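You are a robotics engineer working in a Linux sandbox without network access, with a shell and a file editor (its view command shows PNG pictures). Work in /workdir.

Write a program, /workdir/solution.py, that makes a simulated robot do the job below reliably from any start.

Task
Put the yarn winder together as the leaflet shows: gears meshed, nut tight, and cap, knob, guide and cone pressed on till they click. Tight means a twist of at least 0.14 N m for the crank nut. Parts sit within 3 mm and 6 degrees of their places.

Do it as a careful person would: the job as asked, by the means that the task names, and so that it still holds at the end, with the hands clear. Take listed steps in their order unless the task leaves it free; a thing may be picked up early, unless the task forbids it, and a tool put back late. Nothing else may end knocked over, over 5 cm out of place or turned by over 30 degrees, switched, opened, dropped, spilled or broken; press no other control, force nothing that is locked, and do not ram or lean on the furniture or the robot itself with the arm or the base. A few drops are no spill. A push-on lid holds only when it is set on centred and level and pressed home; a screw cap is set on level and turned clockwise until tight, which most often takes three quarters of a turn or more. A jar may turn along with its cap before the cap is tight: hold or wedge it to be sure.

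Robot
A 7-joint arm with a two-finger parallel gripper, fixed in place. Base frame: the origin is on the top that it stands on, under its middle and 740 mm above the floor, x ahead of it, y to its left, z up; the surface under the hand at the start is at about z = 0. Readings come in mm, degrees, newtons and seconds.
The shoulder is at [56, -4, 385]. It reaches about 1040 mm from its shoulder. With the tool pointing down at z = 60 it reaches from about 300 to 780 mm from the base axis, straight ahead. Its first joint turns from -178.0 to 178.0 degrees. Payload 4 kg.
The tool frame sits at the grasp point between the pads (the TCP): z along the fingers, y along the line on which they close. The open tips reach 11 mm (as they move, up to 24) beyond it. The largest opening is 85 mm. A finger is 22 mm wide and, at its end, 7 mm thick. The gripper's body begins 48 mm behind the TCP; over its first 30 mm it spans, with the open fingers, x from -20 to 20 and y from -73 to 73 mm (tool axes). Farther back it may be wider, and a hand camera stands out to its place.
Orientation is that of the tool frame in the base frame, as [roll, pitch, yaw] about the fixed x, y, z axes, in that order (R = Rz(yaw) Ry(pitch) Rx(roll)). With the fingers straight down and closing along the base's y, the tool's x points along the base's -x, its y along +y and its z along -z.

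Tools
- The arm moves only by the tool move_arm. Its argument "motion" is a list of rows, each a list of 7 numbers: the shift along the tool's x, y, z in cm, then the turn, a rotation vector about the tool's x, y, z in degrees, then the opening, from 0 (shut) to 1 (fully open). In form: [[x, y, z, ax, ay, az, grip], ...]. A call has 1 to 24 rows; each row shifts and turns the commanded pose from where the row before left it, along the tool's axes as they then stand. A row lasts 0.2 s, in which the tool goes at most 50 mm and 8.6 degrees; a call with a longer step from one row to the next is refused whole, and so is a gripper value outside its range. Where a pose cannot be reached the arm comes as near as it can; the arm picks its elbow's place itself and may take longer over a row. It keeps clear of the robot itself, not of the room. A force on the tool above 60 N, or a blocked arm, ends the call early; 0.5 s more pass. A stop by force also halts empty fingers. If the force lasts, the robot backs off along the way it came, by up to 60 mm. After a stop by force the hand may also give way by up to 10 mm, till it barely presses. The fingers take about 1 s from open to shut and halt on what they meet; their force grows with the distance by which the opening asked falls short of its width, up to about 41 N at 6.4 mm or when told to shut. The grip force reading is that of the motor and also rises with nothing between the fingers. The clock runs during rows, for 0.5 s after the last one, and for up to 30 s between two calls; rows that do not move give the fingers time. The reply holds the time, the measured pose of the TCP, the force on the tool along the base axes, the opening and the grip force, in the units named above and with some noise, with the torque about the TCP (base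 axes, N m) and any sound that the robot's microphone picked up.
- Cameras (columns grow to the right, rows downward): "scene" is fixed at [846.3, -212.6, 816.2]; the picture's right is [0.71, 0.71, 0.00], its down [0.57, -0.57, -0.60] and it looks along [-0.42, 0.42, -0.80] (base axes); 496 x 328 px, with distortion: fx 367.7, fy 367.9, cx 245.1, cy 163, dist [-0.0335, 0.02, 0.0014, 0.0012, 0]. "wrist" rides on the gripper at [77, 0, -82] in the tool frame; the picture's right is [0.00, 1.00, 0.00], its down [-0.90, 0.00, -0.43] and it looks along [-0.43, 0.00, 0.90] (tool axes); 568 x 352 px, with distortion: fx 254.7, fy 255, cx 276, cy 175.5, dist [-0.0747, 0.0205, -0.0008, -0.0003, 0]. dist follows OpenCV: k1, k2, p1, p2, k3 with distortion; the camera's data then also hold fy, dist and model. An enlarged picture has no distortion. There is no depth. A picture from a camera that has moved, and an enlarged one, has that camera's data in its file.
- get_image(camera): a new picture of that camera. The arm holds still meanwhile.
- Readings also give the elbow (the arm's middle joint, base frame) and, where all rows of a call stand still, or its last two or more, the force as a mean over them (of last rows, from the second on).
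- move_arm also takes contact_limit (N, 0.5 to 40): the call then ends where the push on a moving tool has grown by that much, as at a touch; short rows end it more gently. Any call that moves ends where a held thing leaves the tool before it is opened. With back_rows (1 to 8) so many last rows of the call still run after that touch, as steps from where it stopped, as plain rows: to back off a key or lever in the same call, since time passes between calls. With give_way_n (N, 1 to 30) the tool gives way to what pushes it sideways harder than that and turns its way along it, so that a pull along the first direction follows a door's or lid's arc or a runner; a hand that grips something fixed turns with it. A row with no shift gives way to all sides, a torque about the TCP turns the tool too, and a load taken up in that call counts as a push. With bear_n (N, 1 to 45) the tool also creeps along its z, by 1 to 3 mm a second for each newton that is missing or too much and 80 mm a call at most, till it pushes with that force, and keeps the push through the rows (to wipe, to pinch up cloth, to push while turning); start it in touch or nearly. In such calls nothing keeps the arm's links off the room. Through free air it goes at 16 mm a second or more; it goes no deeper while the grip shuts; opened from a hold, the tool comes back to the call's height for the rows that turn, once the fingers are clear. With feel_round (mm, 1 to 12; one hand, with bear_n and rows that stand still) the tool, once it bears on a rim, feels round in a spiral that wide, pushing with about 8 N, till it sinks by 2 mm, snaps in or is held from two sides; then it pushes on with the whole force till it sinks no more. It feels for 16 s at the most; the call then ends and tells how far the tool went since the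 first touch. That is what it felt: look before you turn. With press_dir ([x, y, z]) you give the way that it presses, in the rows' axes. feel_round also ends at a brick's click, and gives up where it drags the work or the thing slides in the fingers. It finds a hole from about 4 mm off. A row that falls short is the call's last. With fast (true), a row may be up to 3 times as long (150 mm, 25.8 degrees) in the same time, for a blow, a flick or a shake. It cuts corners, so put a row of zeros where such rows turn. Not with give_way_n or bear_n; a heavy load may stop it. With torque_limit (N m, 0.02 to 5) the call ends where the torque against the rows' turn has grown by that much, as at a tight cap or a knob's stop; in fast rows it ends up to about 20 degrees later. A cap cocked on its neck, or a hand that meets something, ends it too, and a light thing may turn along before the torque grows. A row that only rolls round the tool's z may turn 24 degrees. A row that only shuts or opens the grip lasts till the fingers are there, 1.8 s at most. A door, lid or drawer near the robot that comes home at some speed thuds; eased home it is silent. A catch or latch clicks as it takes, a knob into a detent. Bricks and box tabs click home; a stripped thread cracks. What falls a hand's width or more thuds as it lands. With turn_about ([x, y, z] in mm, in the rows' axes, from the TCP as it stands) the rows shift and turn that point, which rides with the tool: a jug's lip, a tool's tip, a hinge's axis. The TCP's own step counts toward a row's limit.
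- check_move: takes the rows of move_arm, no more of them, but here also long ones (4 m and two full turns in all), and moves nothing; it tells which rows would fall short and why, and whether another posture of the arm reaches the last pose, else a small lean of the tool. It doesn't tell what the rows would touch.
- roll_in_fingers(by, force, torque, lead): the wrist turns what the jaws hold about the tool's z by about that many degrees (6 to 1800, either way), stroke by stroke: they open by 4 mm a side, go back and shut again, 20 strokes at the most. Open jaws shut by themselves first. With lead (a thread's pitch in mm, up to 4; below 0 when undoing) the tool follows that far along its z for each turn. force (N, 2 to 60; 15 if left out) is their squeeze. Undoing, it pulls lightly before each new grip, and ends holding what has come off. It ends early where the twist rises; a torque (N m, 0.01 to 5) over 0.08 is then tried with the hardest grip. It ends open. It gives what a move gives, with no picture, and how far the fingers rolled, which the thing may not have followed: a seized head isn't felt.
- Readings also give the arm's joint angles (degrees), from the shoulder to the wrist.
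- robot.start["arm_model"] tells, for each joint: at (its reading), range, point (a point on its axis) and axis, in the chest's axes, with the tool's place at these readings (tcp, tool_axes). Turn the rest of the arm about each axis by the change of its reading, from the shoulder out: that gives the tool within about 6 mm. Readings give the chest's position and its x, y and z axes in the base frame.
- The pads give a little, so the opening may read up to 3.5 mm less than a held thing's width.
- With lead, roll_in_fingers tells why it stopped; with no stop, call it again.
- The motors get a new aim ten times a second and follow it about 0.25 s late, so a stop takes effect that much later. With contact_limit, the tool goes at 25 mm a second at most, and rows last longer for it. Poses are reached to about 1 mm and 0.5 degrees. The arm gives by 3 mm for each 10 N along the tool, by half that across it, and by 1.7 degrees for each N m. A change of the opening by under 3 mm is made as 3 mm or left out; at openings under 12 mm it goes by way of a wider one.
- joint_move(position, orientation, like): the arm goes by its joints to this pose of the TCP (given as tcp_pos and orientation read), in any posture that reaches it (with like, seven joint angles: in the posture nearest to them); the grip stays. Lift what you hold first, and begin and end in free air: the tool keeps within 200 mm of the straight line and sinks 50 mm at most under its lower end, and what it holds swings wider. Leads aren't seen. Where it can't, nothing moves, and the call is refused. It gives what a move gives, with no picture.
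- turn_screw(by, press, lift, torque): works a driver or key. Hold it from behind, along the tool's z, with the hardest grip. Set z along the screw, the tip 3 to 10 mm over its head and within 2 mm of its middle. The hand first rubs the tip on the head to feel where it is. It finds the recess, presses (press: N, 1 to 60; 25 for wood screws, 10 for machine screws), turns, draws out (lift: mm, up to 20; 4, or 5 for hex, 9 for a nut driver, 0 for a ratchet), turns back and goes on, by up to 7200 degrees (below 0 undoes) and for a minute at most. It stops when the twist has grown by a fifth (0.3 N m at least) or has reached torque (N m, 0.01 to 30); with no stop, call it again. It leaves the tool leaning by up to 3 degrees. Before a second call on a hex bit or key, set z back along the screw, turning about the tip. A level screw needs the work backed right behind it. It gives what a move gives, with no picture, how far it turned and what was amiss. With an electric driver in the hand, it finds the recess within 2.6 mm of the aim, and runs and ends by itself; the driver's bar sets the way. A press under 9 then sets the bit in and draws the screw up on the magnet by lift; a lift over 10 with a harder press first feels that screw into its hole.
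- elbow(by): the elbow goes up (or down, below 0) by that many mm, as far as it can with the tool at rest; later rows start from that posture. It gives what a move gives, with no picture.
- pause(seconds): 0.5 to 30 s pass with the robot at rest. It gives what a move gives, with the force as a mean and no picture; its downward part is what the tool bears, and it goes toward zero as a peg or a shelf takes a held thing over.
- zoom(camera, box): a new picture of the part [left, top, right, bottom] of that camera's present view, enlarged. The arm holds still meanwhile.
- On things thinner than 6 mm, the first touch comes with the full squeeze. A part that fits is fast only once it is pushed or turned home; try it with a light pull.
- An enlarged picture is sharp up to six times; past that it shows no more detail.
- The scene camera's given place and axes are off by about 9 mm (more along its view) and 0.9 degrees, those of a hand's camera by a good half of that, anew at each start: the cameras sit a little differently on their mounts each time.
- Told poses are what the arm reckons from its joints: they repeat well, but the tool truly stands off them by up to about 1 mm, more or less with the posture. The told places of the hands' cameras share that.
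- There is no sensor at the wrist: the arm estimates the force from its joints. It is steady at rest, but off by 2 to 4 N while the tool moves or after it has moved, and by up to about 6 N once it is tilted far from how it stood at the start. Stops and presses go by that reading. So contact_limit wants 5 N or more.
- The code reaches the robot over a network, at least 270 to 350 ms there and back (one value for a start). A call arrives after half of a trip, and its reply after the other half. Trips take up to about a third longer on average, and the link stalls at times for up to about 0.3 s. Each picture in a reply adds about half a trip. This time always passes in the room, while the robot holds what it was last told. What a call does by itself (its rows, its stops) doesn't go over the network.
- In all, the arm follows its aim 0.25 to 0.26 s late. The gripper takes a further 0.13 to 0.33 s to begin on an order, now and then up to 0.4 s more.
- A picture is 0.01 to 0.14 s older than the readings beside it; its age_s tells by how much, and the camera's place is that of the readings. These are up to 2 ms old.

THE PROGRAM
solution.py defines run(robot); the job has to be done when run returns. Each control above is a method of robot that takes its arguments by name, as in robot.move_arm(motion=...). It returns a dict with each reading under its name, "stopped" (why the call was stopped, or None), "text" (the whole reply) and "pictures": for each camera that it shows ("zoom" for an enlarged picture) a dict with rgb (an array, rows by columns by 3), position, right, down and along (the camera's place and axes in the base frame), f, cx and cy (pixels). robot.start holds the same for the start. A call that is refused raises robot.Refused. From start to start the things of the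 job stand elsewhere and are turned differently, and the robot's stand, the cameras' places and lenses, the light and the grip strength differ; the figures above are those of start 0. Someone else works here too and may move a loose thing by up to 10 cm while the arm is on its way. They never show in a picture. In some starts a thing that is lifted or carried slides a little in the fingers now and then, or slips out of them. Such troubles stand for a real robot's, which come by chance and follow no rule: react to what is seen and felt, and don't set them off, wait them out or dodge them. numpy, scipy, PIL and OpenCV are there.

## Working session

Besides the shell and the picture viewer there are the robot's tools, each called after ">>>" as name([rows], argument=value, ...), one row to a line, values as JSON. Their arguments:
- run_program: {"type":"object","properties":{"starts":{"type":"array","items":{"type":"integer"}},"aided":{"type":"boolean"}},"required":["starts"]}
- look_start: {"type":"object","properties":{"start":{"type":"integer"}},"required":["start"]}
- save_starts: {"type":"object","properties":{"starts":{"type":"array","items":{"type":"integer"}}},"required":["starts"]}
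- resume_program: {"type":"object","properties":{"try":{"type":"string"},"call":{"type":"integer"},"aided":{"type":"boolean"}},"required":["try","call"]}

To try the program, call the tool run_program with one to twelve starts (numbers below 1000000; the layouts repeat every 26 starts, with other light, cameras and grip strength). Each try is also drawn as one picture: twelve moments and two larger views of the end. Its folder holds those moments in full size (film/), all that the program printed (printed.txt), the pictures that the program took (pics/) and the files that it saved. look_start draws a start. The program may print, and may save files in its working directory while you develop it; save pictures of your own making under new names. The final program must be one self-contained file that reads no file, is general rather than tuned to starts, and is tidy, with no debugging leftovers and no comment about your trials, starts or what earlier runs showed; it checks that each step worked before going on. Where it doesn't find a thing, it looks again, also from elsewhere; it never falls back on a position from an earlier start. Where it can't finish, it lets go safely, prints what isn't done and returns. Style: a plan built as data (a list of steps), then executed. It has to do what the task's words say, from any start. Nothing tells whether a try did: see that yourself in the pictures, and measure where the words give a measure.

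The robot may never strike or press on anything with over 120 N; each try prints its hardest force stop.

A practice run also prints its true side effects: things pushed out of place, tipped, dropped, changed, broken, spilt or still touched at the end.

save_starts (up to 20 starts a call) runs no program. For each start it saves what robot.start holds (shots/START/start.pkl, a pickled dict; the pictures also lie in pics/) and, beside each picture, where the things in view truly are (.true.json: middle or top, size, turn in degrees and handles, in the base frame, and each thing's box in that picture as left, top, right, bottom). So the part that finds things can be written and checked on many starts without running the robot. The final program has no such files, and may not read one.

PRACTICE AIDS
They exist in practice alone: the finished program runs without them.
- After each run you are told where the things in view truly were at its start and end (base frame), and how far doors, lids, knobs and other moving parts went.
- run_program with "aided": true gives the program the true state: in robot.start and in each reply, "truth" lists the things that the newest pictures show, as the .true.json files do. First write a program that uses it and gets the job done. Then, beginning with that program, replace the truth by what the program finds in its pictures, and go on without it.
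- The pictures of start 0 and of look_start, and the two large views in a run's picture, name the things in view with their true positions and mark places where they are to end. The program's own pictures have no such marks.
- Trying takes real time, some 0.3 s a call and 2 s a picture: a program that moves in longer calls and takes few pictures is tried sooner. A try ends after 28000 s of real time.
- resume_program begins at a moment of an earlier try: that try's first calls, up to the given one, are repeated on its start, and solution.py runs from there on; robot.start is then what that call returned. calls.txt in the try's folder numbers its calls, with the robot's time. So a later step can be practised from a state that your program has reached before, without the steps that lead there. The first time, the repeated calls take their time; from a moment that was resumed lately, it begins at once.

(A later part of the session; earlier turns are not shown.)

```bash
cd /workdir && ls && ls src dev && wc -l src/*.py && cat dev/build.sh && ls runs | tail -5
```

```text
__pycache__
dev
out
pics
runs
shots
solution.py
src
start0
dev:
askew.py
b1.py
build.sh
c1.py
c2.py
c3.py
c4.py
c5.py
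c6.py
chk.py
d1.py
d10.py
d2.py
d3.py
d4.py
d5.py
d6.py
d7.py
d8.py
d9.py
drop.py
e1.py
e2.py
e3.py
e4.py
ed.py
fit0.py
g1.py
g10.py
g11.py
g12.py
g13.py
g14.py
g2.py
g3.py
g4.py
g5.py
g6.py
g7.py
g8.py
g9.py
h1.py
h2.py
h3.py
kin0.py
lib0.py
m1.py
m2.py
m3.py
m4.py
mont.py
near.py
near2.py
o.py
plate.py
plate2.py
q1.py
q2.py
resume.py
s1.py
sheet.py
t_hand.py
under.py
v1.py
v10.py
v11.py
v12.py
v13.py
v2.py
v3.py
v4.py
v5.py
v6.py
v7.py
v8.py
v9.py
wrap.py
x1.py
x2.py
x3.py

src:
00_head.py
10_shapes.py
20_arm.py
30_vision.py
40_world.py
50_plan.py
60_hand.py
70_job.py
  105 src/00_head.py
  264 src/10_shapes.py
  145 src/20_arm.py
  269 src/30_vision.py
  424 src/40_world.py
  313 src/50_plan.py
  189 src/60_hand.py
  374 src/70_job.py
 2083 total
#!/bin/sh
# build.sh [final|drop [parts]]
cd /workdir; cat src/*.py > solution.py
[ "$1" = final ] || cat dev/wrap.py >> solution.py
[ "$1" = drop ] && cat dev/drop.py >> solution.py && [ -n "$2" ] && echo "_WHICH = '$2'" >> solution.py
python3 -m py_compile solution.py && python3 -c "import solution" && wc -l solution.py
049_start298
049_start300
049_start306
049_start312
049_start317
```

```bash
cd /workdir && cat src/50_plan.py
```

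```text
# ------------------------------------------------------------------------------------- planning

STANDOFF = 55.0
PLAY = 9.0
SLANTS = (0, 18, 36, 45, 54, 63, 72, 90, 108, 126, 144, 162)
BERTHS = ((16, 14), (8, 6), (2, 1))
SIGHT = turn(0, -15, 0) @ UP
LOOK_AXES = np.array([pointing(yaw, tilt) @ turn(0, 0, roll) @ DOWN for tilt in (0, 15, 30, 45, 60)
                      for yaw in range(0, 360, 30 if tilt else 360) for roll in range(0, 360, 20)])


@functools.cache
def hand_clouds(gap):
    """Points on the fingertips, and points on the rest of the hand, in the tool's frame."""
    solids = fingers(gap) + WRIST
    clouds = [np.vstack([solid.surface(step) for solid in some]) for some, step in ((solids[:4], 4), (solids[4:], 10))]
    return [cloud[np.min([solid.distance(cloud) for solid in solids], 0) > -1] for cloud in clouds]


@dataclass
class Holds:
    """Ways to hold a part at one width: the tool's poses in the part's frame, and their costs."""
    width: float
    poses: np.ndarray
    costs: np.ndarray


@functools.cache
def side_holds(part, slants):
    """The holds across the part's round stretch, with the hand slanting from its axis within these bounds."""
    grip, found = part.grip, []
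    tip = fingertip(grip.width)
    axis = np.outer(np.arange(grip.low, grip.high, 0.5), UP)
    for slant, depth, rise in itertools.product(SLANTS, (-3, 0, 2, 4, 8, 13), (0, 4, 10, 26, 46)):
        axes = turn(0, slant, 0) @ DOWN
        height = grip.low + rise - depth * axes[2, 2] + 11 * abs(axes[2, 0])
        pose = frame(UP * height, axes) @ frame(UP * (depth - tip))
        across, _, along = carry(inverse(pose), axis).T
        held = (np.abs(across) < 10) & (along < tip - 1) & (along > tip - 36)
        if held.sum() >= 12 and slants[0] <= slant <= slants[1] and (slant or not depth):
            cost = 0.3 * rise + max(0, 20 - held.sum() / 2) + 3 * max(0, 0.25 * grip.width - (tip - along[held]).mean())
            for flip, price in ((180, 0), (0, 25)) if slant else ((0, 0),):
                found += [(spun(grip.axis, angle) @ spun(pose, flip), cost + price) for angle in range(0, 360, 15)]
    return Holds(grip.width, np.reshape([pose for pose, _ in found], (-1, 4, 4)), np.array([cost for _, cost in found]))


@functools.cache
def end_holds(part):
    """The holds with a pad on each end of the part."""
    span = part.grip.ends
    depth = 5 - fingertip(span)
    found = [(frame(UP * span / 2, turn(0, 0, angle) @ turn(side, 0, 0)) @ frame((aside, 0, depth)), abs(aside))
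             for angle in range(0, 360, 10) for side in (-90, 90) for aside in (-7, -4, 0, 4, 7)]
    return Holds(span, *map(np.array, zip(*found)))


EYE_HOLDS = Holds(21, np.array([frame((0, 4, 113 + fingertip(21)), turn(0, 0, angle) @ DOWN) for angle in (-90, 90)]),
                  np.zeros(2))


def strain(poses):
    """How awkward it is for the arm to work at each pose; infinite where it cannot."""
    tilts = np.degrees(np.arccos(np.clip(-poses[:, 2, 2], -1, 1)))
    costs = np.where(tilts < 80, (tilts / 16) ** 2 + 30 * np.abs(poses[:, 2, 1]), np.inf)
    if (tilts < 80).any():
        poses = poses[tilts < 80]
        stages = poses, poses @ frame(-UP * STANDOFF), frame(UP * 60) @ poses
        spare = np.min([leeway(joints_for(stage)) for stage in stages], 0)
        costs[tilts < 80] += np.where(spare < 0, np.inf, np.maximum(15 - spare, 0))
    return costs


def effort(poses, joints):
    """The cost of the time that the arm takes from these joint angles to each pose."""
    return 0.05 * np.abs(joints_for(poses) - joints).max(1)


def crowding(poses, opening, room):
    """How close the open hand comes to other things at each pose; infinite where it may touch."""
    tips, body = hand_clouds(opening)
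    costs = np.maximum(room.cramp(poses), room.cramp(poses @ frame(-UP * STANDOFF)), dtype=float)
    for snag in room.snags:
        is_near = np.linalg.norm((poses - snag)[:, :3, 3], axis=1) < 80
        costs += 20 * is_near * (np.linalg.norm((poses - snag)[:, :3, :3], axis=(1, 2)) < 0.6)
    for cloud, back, aside, above, price in ((tips, 0, 2, 1.3, np.inf), (body, 0, 8, 5, np.inf),
                                             (body, STANDOFF, 8, 5, np.inf), (tips, 0, 4, 1.3, 25),
                                             (tips, 0, 8, 1.3, 8), (body, 0, 16, 12, 10)):
        left = np.isfinite(costs)
        costs[left] += np.where(room.clears(poses[left] @ frame(-UP * back), cloud, aside, above), 0, price)
    return costs


def fouling(part, holds, opening):
    """Infinite for each hold in which the open hand would meet the part itself."""
    costs = np.zeros(len(holds))
    for cloud, margin in zip(hand_clouds(opening), (1.2, 6)):
        points = carry_each(holds, cloud[cloud[:, 2] > -170])
        for solid in part.shape.solids:
            costs[solid.distance(points).min(1) < margin] = np.inf
    return costs


def cheapest(costs, further, count=1):
    """The `count` least of the finite sums of `costs` and `further(indices)`, as indices and sums.

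    `further` is slow and never below zero, so it is reckoned only as far as it can matter.
    """
    order = np.argsort(costs)[:np.isfinite(costs).sum()]
    sums = np.full(len(costs), np.inf)
    for start in range(0, len(order), 100):
        batch = order[start:start + 100]
        if (sums <= costs[batch[0]]).sum() >= count:
            break
        sums[batch] = costs[batch] + further(batch)
    best = np.argsort(sums)[:min(count, np.isfinite(sums).sum())]
    return best, sums[best]


@dataclass
class Transfer:
    """A hold on a part, at some width, and the poses to take the part from and to."""
    part: Thing
    width: float
    hold: np.ndarray
    source: np.ndarray
    target: np.ndarray
    cost: float


def picks(part, pose, holds, room, joints, count):
    """The best of the holds for taking the part where it is."""
    poses, opening = pose @ holds.poses, holds.width + PLAY

    def further(some):
        costs = crowding(poses[some], opening, room)
        costs[np.isfinite(costs)] += fouling(part, holds.poses[some[np.isfinite(costs)]], opening)
        return costs

    best, costs = cheapest(holds.costs + strain(poses) + effort(poses, joints), further, count)
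    return Holds(holds.width, holds.poses[best], costs)


def transfer(part, pose, holds, targets, wishes, room):
    """The best pair of a hold and a target for the part at `pose`, or None."""
    if not len(holds.poses):
        return None
    poses = (targets @ holds.poses[:, None]).reshape(-1, 4, 4)
    starts = np.repeat(joints_for(pose @ holds.poses), len(targets), 0)

    def further(some):
        return effort(poses[some], starts[some]) + crowding(poses[some], holds.width + PLAY, room)

    best, costs = cheapest((holds.costs[:, None] + wishes).ravel() + strain(poses), further)
    if not len(best):
        return None
    hold, target = divmod(best[0], len(targets))
    return Transfer(part, holds.width, holds.poses[hold], pose, targets[target], costs[0])


def swivel(part, pose, angle, holds, room):
    """The transfer that turns the part where it stands by as much of the angle as the hand can sweep."""
    if not len(holds.poses):
        raise Setback(f'there is no way to turn the {part.name}')
    shares = np.linspace(0, 1, 11)
    targets = np.array([spun(pose, np.clip(angle, -175, 175) * share) for share in shares])
    poses = (targets @ holds.poses[:, None]).reshape(-1, 4, 4)
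    costs = strain(poses)
    costs[np.isfinite(costs)] += crowding(poses[np.isfinite(costs)], holds.width + PLAY, room)
    costs, joints = costs.reshape(-1, len(shares)), joints_for(poses).reshape(-1, len(shares), 7)
    costs[:, 1:][np.abs(np.diff(joints, axis=1)).max(2) > 45] = np.inf
    costs = holds.costs[:, None] + np.maximum.accumulate(costs, 1) + 200 * (1 - shares)
    hold, target = divmod(costs.argmin(), len(shares))
    return Transfer(part, holds.width, holds.poses[hold], pose, targets[target], costs.min())


def parking(part, near, room):
    """Poses in which the part can be left on free table and taken up again easily, and their costs."""
    spots = grid(16, SHOULDER[:2] - (300, 700), (1000, 1400)).reshape(-1, 3)
    spare, headroom = room.space(spots) - part.shape.radius, room.space(spots, 200)
    reach = np.linalg.norm(spots - SHOULDER * (1, 1, 0), axis=1)
    costs = (0.03 * np.linalg.norm(spots - near, axis=1) + 0.4 * np.maximum(80 - spare, 0)
             + 0.12 * np.maximum(290 - headroom, 0) + 0.3 * np.maximum(np.abs(reach - 490) - 80, 0))
    costs[spare < 25] = np.inf
    targets, wishes = [], []
    for _ in range(4):
        spot, cost = spots[costs.argmin()], costs.min()
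        costs[np.linalg.norm(spots - spot, axis=1) < 150] = np.inf
        for tilt in part.grip.tilts:
            for away, roll in itertools.product(range(-150, 181, 30) if tilt else (0,), range(0, 360, 15)):
                axes = pointing(heading(SHOULDER - spot) + away, tilt) @ turn(0, 0, roll) @ part.grip.axis[:3, :3].T
                targets.append(shifted(part.laid(axes), spot))
                wishes.append(cost + 0.8 * angle_between(axes[:, 2], UP) + (0.3 * abs(abs(away) - 75) if tilt else 0))
    return np.array(targets), np.array(wishes)


def layings(part, pose, room, joints):
    """Transfers that lay the part elsewhere on the table: the best first, and each unlike those before."""
    targets, wishes = parking(part, carry(pose, part.shape.middle), room)
    kinds = [side_holds(part, (0, 72)), side_holds(part, (73, 180))] + ([end_holds(part)] if part.grip.ends else [])
    choices = [picks(part, pose, holds, room, joints, 60) for holds in kinds]
    last = pose
    while True:
        is_near = np.linalg.norm((targets - last)[:, :3, 3], axis=1) < 50
        wishes[is_near & (targets[:, :3, 2] @ last[:3, 2] > 0.8)] = np.inf
        plans = [plan for holds in choices if (plan := transfer(part, pose, holds, targets, wishes, room))]
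        if not plans:
            return
        plan = min(plans, key=lambda plan: plan.cost)
        last = plan.target
        yield plan


def drawing_out(part, pose, room, room_below, joints):
    """The transfer that slides the part away from the stand's deck, or None; `room_below` leaves the deck out."""
    holds, middle = side_holds(part, (0, 180)), carry(pose, part.shape.middle)
    poses, cloud = pose @ holds.poses, np.vstack(hand_clouds(holds.width + PLAY))
    fits = np.isfinite(strain(poses))
    fits[fits] = room.clears(poses[fits] @ frame(-UP * STANDOFF), cloud, 4, 2)
    gaps = DECK.distance(carry_each(poses[fits], cloud)).min(1)
    costs = holds.costs[fits] + np.where(gaps > 3, 5 * np.maximum(12 - gaps, 0), np.inf)
    holds = picks(part, pose, Holds(holds.width, holds.poses[fits], costs), room_below, joints, 30)
    shifts = np.outer((90, 70, 50), max(circle(16), key=lambda way: DECK.distance(middle + 80 * way)))
    wishes = np.where(room.space(middle + shifts) > part.shape.radius, (0, 10, 20), np.inf)
    return transfer(part, pose, holds, np.array([shifted(pose, shift) for shift in shifts]), wishes, room)


def viewpoint(point, distance, wish, camera, joints, room, blockers):
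    """The best pose from which to look at the point; `wish` prices the ways back to the camera and the joints."""
    axes = np.tile(LOOK_AXES, (3, 1, 1))
    stretch = np.repeat([1.0, 1.25, 1.6], len(LOOK_AXES))
    eyes = point - axes @ SIGHT * distance * stretch[:, None]
    poses = np.tile(frame(), (len(axes), 1, 1))
    poses[:, :3, :3], poses[:, :3, 3] = axes, eyes - axes @ camera.place[:3, 3]
    costs = strain(poses) + effort(poses, joints) + 40 * (stretch - 1) + wish(-axes @ SIGHT, joints_for(poses))
    cloud = np.vstack(hand_clouds(45))

    def further(some):
        hidden = np.any([solid.hides(eyes[some], point + UP * 4) for solid in blockers], 0)
        return 60 * hidden + room.cramp(poses[some]) + np.where(room.clears(poses[some], cloud, 24, 24), 0, np.inf)

    best, _ = cheapest(costs, further)
    if not len(best):
        raise Setback('there is no place to look from')
    return poses[best[0]]


def sweep(start, end, step=1.5):
    """Joint angles from `start` to `end`, at most `step` apart."""
    return np.linspace(start, end, 2 + int(np.abs(end - start).max() / step))


def way_out(pose, cloud, room):
    """The lowest pose straight above this one at which the hand is clear, and the berth that it has there."""
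    poses = np.array([shifted(pose, UP * rise) for rise in range(0, 105, 5)])
    poses = poses[leeway(joints_for(poses)) > -3]
    for aside, above in BERTHS:
        clear = room.clears(poses, cloud, aside + 6, above + 3)
        if clear.any():
            return poses[clear.argmax()], (aside, above)
    return [pose, *poses][-1], (0, -TALL)


def stepping_stones(joints, cloud, room):
    """Clear postures about this one: higher up, farther in or out, and more upright."""
    pose = poses_at(joints)[0]
    out = unit((pose[:3, 3] - SHOULDER) * (1, 1, 0))
    righting = unit(np.cross(pose[:3, 2], -UP)) * angle_between(pose[:3, 2], -UP)
    poses = np.array([frame(pose[:3, 3] + UP * rise + out * reach, turn(*righting * share) @ pose[:3, :3])
                      for rise in (20, 45, 80, 130, 200, 280) for reach in (-300, -150, -60, 0, 60, 150)
                      for share in ((0, 0.5, 1) if length(righting) > 8 else (1,))])
    stones = joints_for(poses[(poses[:, :3, 3] - SHOULDER) @ out > 200])
    stones[:, 6] = np.clip(joints[6] + wrapped(stones[:, 6] - joints[6]), *JOINT_RANGES[6] * 0.98)
    return stones[(leeway(stones) > 0) & room.clears(poses_at(stones), cloud, *BERTHS[0])]


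def route(ends, berths, trail, cloud, room):
    """The postures to pass on a low, quick and clear way between two; near each end its own berth will do.

    The way may also lead back through the postures of the `trail`.
    """
    nodes = np.vstack([ends, *trail, *(stepping_stones(end, cloud, room) for end in ends)])
    places = poses_at(nodes)[:, :3, 3]
    costs = 25 + np.abs(nodes[:, None] - nodes).max(-1) + 0.25 * np.abs(places[:, None, 2] - places[:, 2])
    costs += room.cramp(poses_at(nodes))

    def are_clear(poses):
        clear = room.clears(poses, cloud, *BERTHS[0])
        for place, berth in zip(places, berths):
            near = ~clear & (np.linalg.norm(poses[:, :3, 3] - place, axis=1) < 70)
            clear[near] = room.clears(poses[near], cloud, *berth)
        return clear.all() and poses[:, 2, 2].max() < -0.1

    @functools.cache
    def is_clear(a, b):
        poses = poses_at(sweep(nodes[a], nodes[b]))
        return are_clear(poses[::8]) and are_clear(poses)

    for _ in range(1500):
        onward = csgraph.dijkstra(costs, indices=1, return_predecessors=True)[1]
        if onward[0] < 0:
            break
        path = [0]
        while path[-1] != 1:
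            path.append(onward[path[-1]])
        blocked = [leg for leg in zip(path, path[1:]) if not is_clear(*leg)]
        if not blocked:
            return nodes[path[1:]]
        for a, b in blocked:
            costs[[a, b]] += 2
            costs[a, b] = costs[b, a] = np.inf
    raise Setback('there is no clear way for the hand')
```

```bash
cd /workdir && cat src/00_head.py src/20_arm.py src/60_hand.py
```

```text
"""Puts the yarn winder together as its leaflet shows.

The hand camera surveys the table and is calibrated on the winder's base. Each part is then found
by its colour, measured by fitting its outline, taken with a grasp that is planned clear of
everything else, and fitted by feel. Lengths are in mm, angles in degrees and forces in N; a pose
is a 4 x 4 matrix in the robot's base frame.
"""
import contextlib
import functools
import itertools
import math
from dataclasses import dataclass, field, replace

import cv2
import numpy as np
from scipy import fft, ndimage, optimize
from scipy.sparse import csgraph
from scipy.spatial.transform import Rotation

UP = np.array([0.0, 0.0, 1.0])


class Setback(Exception):
    """Something did not go as planned; the step may be tried again."""


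# ------------------------------------------------------------------------------------- geometry

def frame(place=(0, 0, 0), axes=None):
    pose = np.eye(4)
    pose[:3, 3] = place
    if axes is not None:
        pose[:3, :3] = axes
    return pose


def turn(*vector):
    """The rotation matrix of a rotation vector given in degrees."""
    return cv2.Rodrigues(np.radians(np.array(vector, float)))[0]


def turn_of(axes):
    return np.degrees(Rotation.from_matrix(axes).as_rotvec())


def spun(pose, angle):
    """The pose turned about its own z."""
    return pose @ frame(axes=turn(0, 0, angle))


def shifted(pose, shift):
    return frame(pose[:3, 3] + shift, pose[:3, :3])


def inverse(pose):
    return frame(-pose[:3, 3] @ pose[:3, :3], pose[:3, :3].T)


def carry(pose, points):
    return np.asarray(points, float) @ pose[:3, :3].T + pose[:3, 3]


def carry_each(poses, points):
    return points @ poses[:, :3, :3].transpose(0, 2, 1) + poses[:, None, :3, 3]


def unit(vectors):
    return vectors / (np.linalg.norm(vectors, axis=-1, keepdims=True) + 1e-12)


def length(vector):
    return float(np.linalg.norm(vector))


def angle_between(a, b):
    return math.degrees(math.acos(np.clip(unit(a) @ unit(b), -1, 1)))


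def heading(vector):
    return math.degrees(math.atan2(vector[1], vector[0]))


def wrapped(angle):
    return (angle + 180) % 360 - 180


def pointing(yaw, tilt):
    """Axes whose z leans by `tilt` from the vertical towards the heading `yaw`."""
    return turn(0, 0, yaw) @ turn(0, tilt, 0)


def circle(count):
    angles = np.arange(count) * 2 * np.pi / count
    return np.c_[np.cos(angles), np.sin(angles), np.zeros(count)]


def line(start, end, step=30.0, swing=8.0):
    """Poses from `start` (left out) straight to `end`, at most `step` mm and `swing` deg apart."""
    shift = end[:3, 3] - start[:3, 3]
    twist = turn_of(start[:3, :3].T @ end[:3, :3])
    count = max(1, math.ceil(max(length(shift) / step, length(twist) / swing)))
    return [frame(start[:3, 3] + shift * t, start[:3, :3] @ turn(*twist * t))
            for t in np.arange(1, count + 1) / count]




# ------------------------------------------------------------------------------------------ arm

SHOULDER = np.array([60.0, 0.0, 384.8])
UPPER_ARM, FOREARM, HAND = 420.7, 314.3, 309.5
ELBOW_OFFSET = np.array([0, 12.5, 0])
JOINT_RANGES = np.array([(-120, 120), (0, 115), (-90, 90), (14, 143), (-175, 175), (-113, 113), (-170, 170)])
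DOWN = np.diag([1.0, -1.0, -1.0])
WIDEST = 85.0
GIVE = np.array([0.15, 0.15, 0.3])


def reach_for(poses):
    """The swing and lean of the upper arm and the bend of the elbow, in radians, that bring the wrist to each pose."""
    wrist = poses[:, :3, 3] - HAND * poses[:, :3, 2] - SHOULDER
    bend = np.arccos(np.clip(((wrist ** 2).sum(1) - UPPER_ARM ** 2 - FOREARM ** 2) / (2 * UPPER_ARM * FOREARM), -1, 1))
    lean = (np.arctan2(np.hypot(wrist[:, 0], wrist[:, 1]), wrist[:, 2])
            - np.arctan2(FOREARM * np.sin(bend), UPPER_ARM + FOREARM * np.cos(bend)))
    return np.arctan2(wrist[:, 1], wrist[:, 0]), lean, bend


def elbows_for(poses):
    swing, lean, _ = reach_for(poses)
    return SHOULDER + UPPER_ARM * np.c_[np.sin(lean) * np.cos(swing), np.sin(lean) * np.sin(swing), np.cos(lean)]


def joints_for(poses):
    """Joint angles that put the tool at each pose with the elbow up and the third joint at zero."""
    poses = np.reshape(poses, (-1, 4, 4))
    swing, lean, bend = reach_for(poses)
    forearm = Rotation.from_euler('ZY', np.c_[swing, lean + bend])
    along = forearm.apply(poses[:, :3, 2], inverse=True)
    roll = np.arctan(-along[:, 1] / (along[:, 0] + 1e-9)) * (np.abs(along[:, 1]) > 0.02)
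    pitch = np.arctan2(along[:, 0] * np.cos(roll) - along[:, 1] * np.sin(roll), along[:, 2])
    across = (forearm * Rotation.from_euler('ZY', np.c_[-roll, pitch])).apply(poses[:, :3, 0], inverse=True)
    return np.degrees(np.c_[swing, lean, 0 * lean, bend, roll, pitch, np.arctan2(across[:, 1], -across[:, 0])])


def poses_at(joints):
    """The tool's pose for each row of joint angles."""
    swing, lean, twist, bend, roll, pitch, spin = np.radians(np.reshape(joints, (-1, 7))).T
    upper = Rotation.from_euler('ZYZ', np.c_[swing, lean, -twist])
    forearm = upper * Rotation.from_euler('YZ', np.c_[bend, -roll])
    poses = np.tile(np.eye(4), (len(swing), 1, 1))
    poses[:, :3, :3] = (forearm * Rotation.from_euler('YZ', np.c_[pitch, np.pi - spin])).as_matrix()
    elbow = upper.apply(UP * UPPER_ARM + ELBOW_OFFSET) - Rotation.from_rotvec(np.outer(swing, UP)).apply(ELBOW_OFFSET)
    poses[:, :3, 3] = SHOULDER + elbow + forearm.apply(UP * FOREARM) + HAND * poses[:, :3, 2]
    return poses


def leeway(joints):
    """For each row of joint angles, how far it stays from the limits; below 0 is out of reach."""
    return np.minimum(joints - JOINT_RANGES[:, 0], JOINT_RANGES[:, 1] - joints).min(-1)


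class Arm:
    """The robot's controls in terms of poses. `pose` is where the tool is, `aim` where it is told to be."""

    def __init__(self, robot):
        self.robot = robot
        self.clicks = 0
        self.note(robot.start)
        self.aim, self.opening = self.pose, min(self.gap, WIDEST)

    def note(self, reply):
        self.pose = frame(reply['tcp_pos'], Rotation.from_euler('xyz', reply['orientation'], degrees=True).as_matrix())
        self.gap, self.joints = reply['finger_gap'], np.array(reply['joint angles'])
        self.force, self.text = np.array(reply['force']), reply['text']
        self.clicks += sum(row.startswith('heard') and ('snap' in row or 'click' in row)
                           for row in self.text.splitlines())

    def call(self, control, **arguments):
        try:
            reply = getattr(self.robot, control)(**arguments)
        except self.robot.Refused as refusal:
            raise Setback(f'{control} was refused: {refusal}') from None
        if 'tcp_pos' in reply:
            self.note(reply)
        return reply

    def give(self, force):
        """How far the tool gives way to the force."""
        axes = self.pose[:3, :3]
        return axes @ (GIVE * (force @ axes))

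    def follow(self, poses, rest=1, **options):
        """Moves through the poses and rests for some rows. Tells whether something stopped it."""
        poses = np.array([*poses, *[[self.aim, *poses][-1]] * rest])
        for some in np.array_split(poses, math.ceil(len(poses) / 24)):
            steps = [inverse(before) @ after for before, after in zip([self.aim, *some], some)]
            rows = [np.r_[step[:3, 3] / 10, turn_of(step[:3, :3]), self.opening / WIDEST].tolist() for step in steps]
            stopped = self.call('move_arm', motion=rows, **options)['stopped']
            fell_short = 'out of reach' in self.text
            if stopped or fell_short:
                self.aim = self.pose
                if fell_short:
                    self.swing(self.pose, self.joints)
                return True
            self.aim = some[-1]
        return False

    def go(self, *poses):
        """Goes straight to each of the poses in turn. Tells whether something stopped it."""
        return self.follow([between for a, b in zip([self.aim, *poses], poses) for between in line(a, b)])

    def slide(self, shift, step=30.0, rest=1):
        """Shifts the aim by at most `step` mm a row. Tells whether something stopped it."""
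        return self.follow(line(self.aim, shifted(self.aim, shift), step), rest)

    def feel(self, pose, force, step=2.5):
        """Goes slowly towards the pose. Tells whether it ended at a touch."""
        start = self.aim
        touched = self.follow(line(start, pose, step, 3.0), rest=0, contact_limit=force)
        if touched:
            way = unit((pose - start)[:3, 3])
            self.aim = shifted(start, way * (way @ (self.pose - start)[:3, 3]))
        return touched

    def bear(self, force, idle):
        """Shifts the aim so that the hand presses straight down with the force; `idle` is the reading in free air."""
        self.slide(self.give(self.force - idle - UP * force), 1.5, rest=2)

    def creep(self, poses, force, idle, **options):
        """Moves through the poses while it creeps down to keep up the force."""
        stopped = self.follow(poses, rest=3, bear_n=force, press_dir=(-self.aim[2, :3]).tolist(), **options)
        self.aim = self.pose if stopped else shifted(self.pose, -self.give(self.force - idle))

    def screw(self, angle, twist, pitch):
        """Turns what stands between the fingers by up to the angle. Tells whether the twist was reached."""
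        self.call('roll_in_fingers', by=angle, force=30, torque=twist, lead=pitch)
        self.aim, self.opening = self.pose, self.gap
        return 'twist' in self.text

    def jaws(self, opening):
        self.opening = float(min(opening, WIDEST))
        self.follow([])

    def swing(self, pose, joints):
        """Goes by the joints to the pose, in this posture. Tells whether something stopped it."""
        angles = Rotation.from_matrix(pose[:3, :3]).as_euler('xyz', degrees=True)
        stopped = self.call('joint_move', position=pose[:3, 3].tolist(), orientation=angles.tolist(),
                            like=joints.tolist())['stopped']
        self.aim = self.pose if stopped else pose
        return bool(stopped)


# ----------------------------------------------------------------------------------------- hand

HOVER = 16.0
NEAR = 230.0


class Hand:
    """Moves about the room, looks at things, and takes and leaves parts."""

    def __init__(self, robot):
        self.arm = Arm(robot)
        self.camera = Camera(self.arm)
        self.world = World(self.camera)
        self.load = None
        self.goal = self.arm.pose
        self.trail = []
        self.rays = {}

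    @property
    def load_pose(self):
        return self.arm.pose @ inverse(self.load.hold)

    def swing(self, joints, piece=50):
        """Goes by the joints, in pieces that keep the tool near a straight line."""
        start = self.arm.joints
        count = math.ceil(np.abs((joints - start) * (1, 1, 1, 1, 1, 1, 0.35)).max() / piece)
        for between in np.linspace(start, joints, count + 1)[1:]:
            try:
                stopped = self.arm.swing(poses_at(between)[0], between)
            except Setback:
                stopped = self.swing(between, piece / 3) if piece > 10 else self.arm.go(poses_at(between)[0])
            self.check_way(stopped)

    def check_way(self, stopped):
        if self.load and (self.arm.gap < self.load.width / 2 or 'left the tool' in self.arm.text):
            part, self.load = self.load.part, None
            self.world.lose(part, self.arm.pose)
            raise Setback(f'the {part.name} slipped out of the fingers')
        if stopped:
            raise Setback('the hand met something on its way')

    def travel(self, goal, opening=0.0):
        """Goes to the pose by a way that is clear for the hand and its load."""
        arm, room, cloud = self.arm, self.world.room(), np.vstack(hand_clouds(45))
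        if self.load:
            cloud = np.vstack([cloud, carry(inverse(self.load.hold), self.load.part.shape.cloud)])
        self.goal = goal
        (first, last), berths = zip(*(way_out(pose, cloud, room) for pose in (arm.pose, goal)))
        if first[2, 3] > arm.pose[2, 3]:
            self.check_way(arm.go(first))
        for joints in route(np.array([arm.joints, joints_for(last)[0]]), berths, self.trail[-12:], cloud, room):
            self.trail.append(arm.joints)
            self.swing(joints)
        arm.opening = opening
        self.check_way(arm.go(goal))

    def look_at(self, point, distance, wish, *subjects):
        self.travel(viewpoint(point, distance, wish, self.camera, self.arm.joints, self.world.room(),
                              self.world.blockers(*subjects)))

    def look_anew(self, thing, point, distance):
        """Looks at the point from a slant and a side that suit the thing and have not just been used for it."""
        used = self.rays.setdefault(thing, [])
        face = self.world.poses[thing][:3, :3] @ thing.face if thing in self.world.poses else np.zeros(3)

        def wish(backs, joints):
            slant = np.degrees(np.arccos(np.clip(backs[:, 2], -1, 1)))
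            return 0.6 * np.abs(slant - 30) - 40 * backs @ face + sum(35 * (backs @ ray > 0.85) for ray in used[-3:])

        self.look_at(point, distance, wish, thing)
        used.append(unit((self.arm.pose @ self.camera.place)[:3, 3] - point))

    def seek(self, thing):
        """Looks from one place after another until the thing is found."""
        for looks, point in enumerate(self.world.leads(thing)):
            if thing not in self.world.doubted:
                break
            if looks == 3 and thing.grip:
                self.world.fallen.add(thing)
            with contextlib.suppress(Setback):
                self.look_anew(thing, point, 340)
                self.world.glance()
        if thing in self.world.doubted:
            raise Setback(f'the {thing.name} is nowhere to be seen')

    def inspect(self, thing):
        """Measures where the thing lies, from close by."""
        for _ in range(3):
            self.seek(thing)
            middle = self.world.middle(thing)
            self.look_anew(thing, middle, NEAR)
            self.world.doubted.add(thing)
            self.world.examine(thing, middle)
            self.world.glance()
            if thing not in self.world.doubted and length(self.world.middle(thing) - middle) < 40:
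                return
        raise Setback(f'the {thing.name} cannot be made out')

    def approach(self, part, width, hold):
        """Brings the open fingers about the part, following it if it lies a little otherwise."""
        arm, world = self.arm, self.world
        self.travel(world.poses[part] @ hold @ frame(-UP * STANDOFF), width + PLAY)
        find = world.measure(part, world.poses[part], (2, 2, 0.5, 1.5, 1.5, 3))
        if find.score < part.sure / 2 or length(carry(find.pose, part.shape.middle) - world.middle(part)) > 3.5:
            raise Setback(f'the {part.name} is not where it was seen')
        world.poses[part] = find.pose
        grasp = find.pose @ hold
        if arm.go(grasp @ frame(-UP * 40)) or arm.feel(grasp, 9, 5):
            self.withdraw()
            raise Setback(f'the fingers met something beside the {part.name}')

    def grasp(self, plan):
        arm, part = self.arm, plan.part
        self.approach(part, plan.width, plan.hold)
        arm.jaws(0)
        if not 0.8 * plan.width - 1 < arm.gap < 1.1 * plan.width + 2:
            arm.jaws(plan.width + PLAY)
            self.withdraw()
            raise Setback(f'the fingers did not close on the {part.name}')
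        pose = self.world.poses.pop(part)
        self.load = replace(plan, hold=inverse(pose) @ arm.pose, source=pose)

    def take(self, plan):
        self.grasp(plan)
        self.lift(24)

    def lift(self, height):
        self.check_way(self.arm.slide(UP * height, 8, rest=0))

    def hover(self, target, height):
        """Brings the load to this height over the target."""
        self.travel(shifted(target, UP * (height + 8)) @ self.load.hold)
        self.check_way(self.arm.go(shifted(target, UP * height) @ self.load.hold))

    def let_go(self, idle):
        """Eases off, opens the fingers and draws them back."""
        self.arm.bear(1, idle)
        load, self.world.poses[self.load.part], self.load = self.load, self.load_pose, None
        self.arm.jaws(load.width + PLAY)
        self.withdraw()

    def withdraw(self):
        self.arm.slide(-self.arm.aim[:3, 2] * STANDOFF, 11)

    def lower_load(self):
        """Lowers the load until it touches, and leaves it there."""
        part, idle = self.load.part, self.arm.force
        drop = carry(self.load_pose, part.shape.cloud)[:, 2].min() + 8
        self.arm.feel(shifted(self.arm.aim, -UP * drop), 6)
        self.check_way(False)
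        self.let_go(idle)
        self.world.fallen.add(part)

    def put_down(self, target):
        self.hover(target, HOVER)
        self.lower_load()

    def park_load(self):
        """Leaves the load on free table, or else where it came from."""
        load, room = self.load, self.world.room()
        plan = transfer(load.part, self.load_pose, Holds(load.width, load.hold[None], np.zeros(1)),
                        *parking(load.part, self.arm.pose[:3, 3], room), room)
        self.put_down(plan.target if plan else load.source)

    def lay(self, plan):
        self.take(plan)
        self.put_down(plan.target)

    def draw_out(self, part):
        """Slides the part into the open if it lies at the edge of the stand's deck. Tells whether it did."""
        world, pose = self.world, self.world.poses[part]
        if DECK.distance(world.middle(part)) > 80:
            return False
        plan = drawing_out(part, pose, world.room(part), world.room(part, DECK), self.arm.joints)
        if plan:
            self.grasp(plan)
            self.check_way(self.arm.slide((plan.target - pose)[:3, 3] + UP * 8, 8))
            self.lower_load()
        return plan is not None

    def set_aside(self, part):
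        """Moves the part to where it is out of the way. Tells whether that can be done."""
        self.inspect(part)
        plan = next(layings(part, self.world.poses[part], self.world.room(part), self.arm.joints), None)
        if plan:
            self.lay(plan)
        return plan is not None
```

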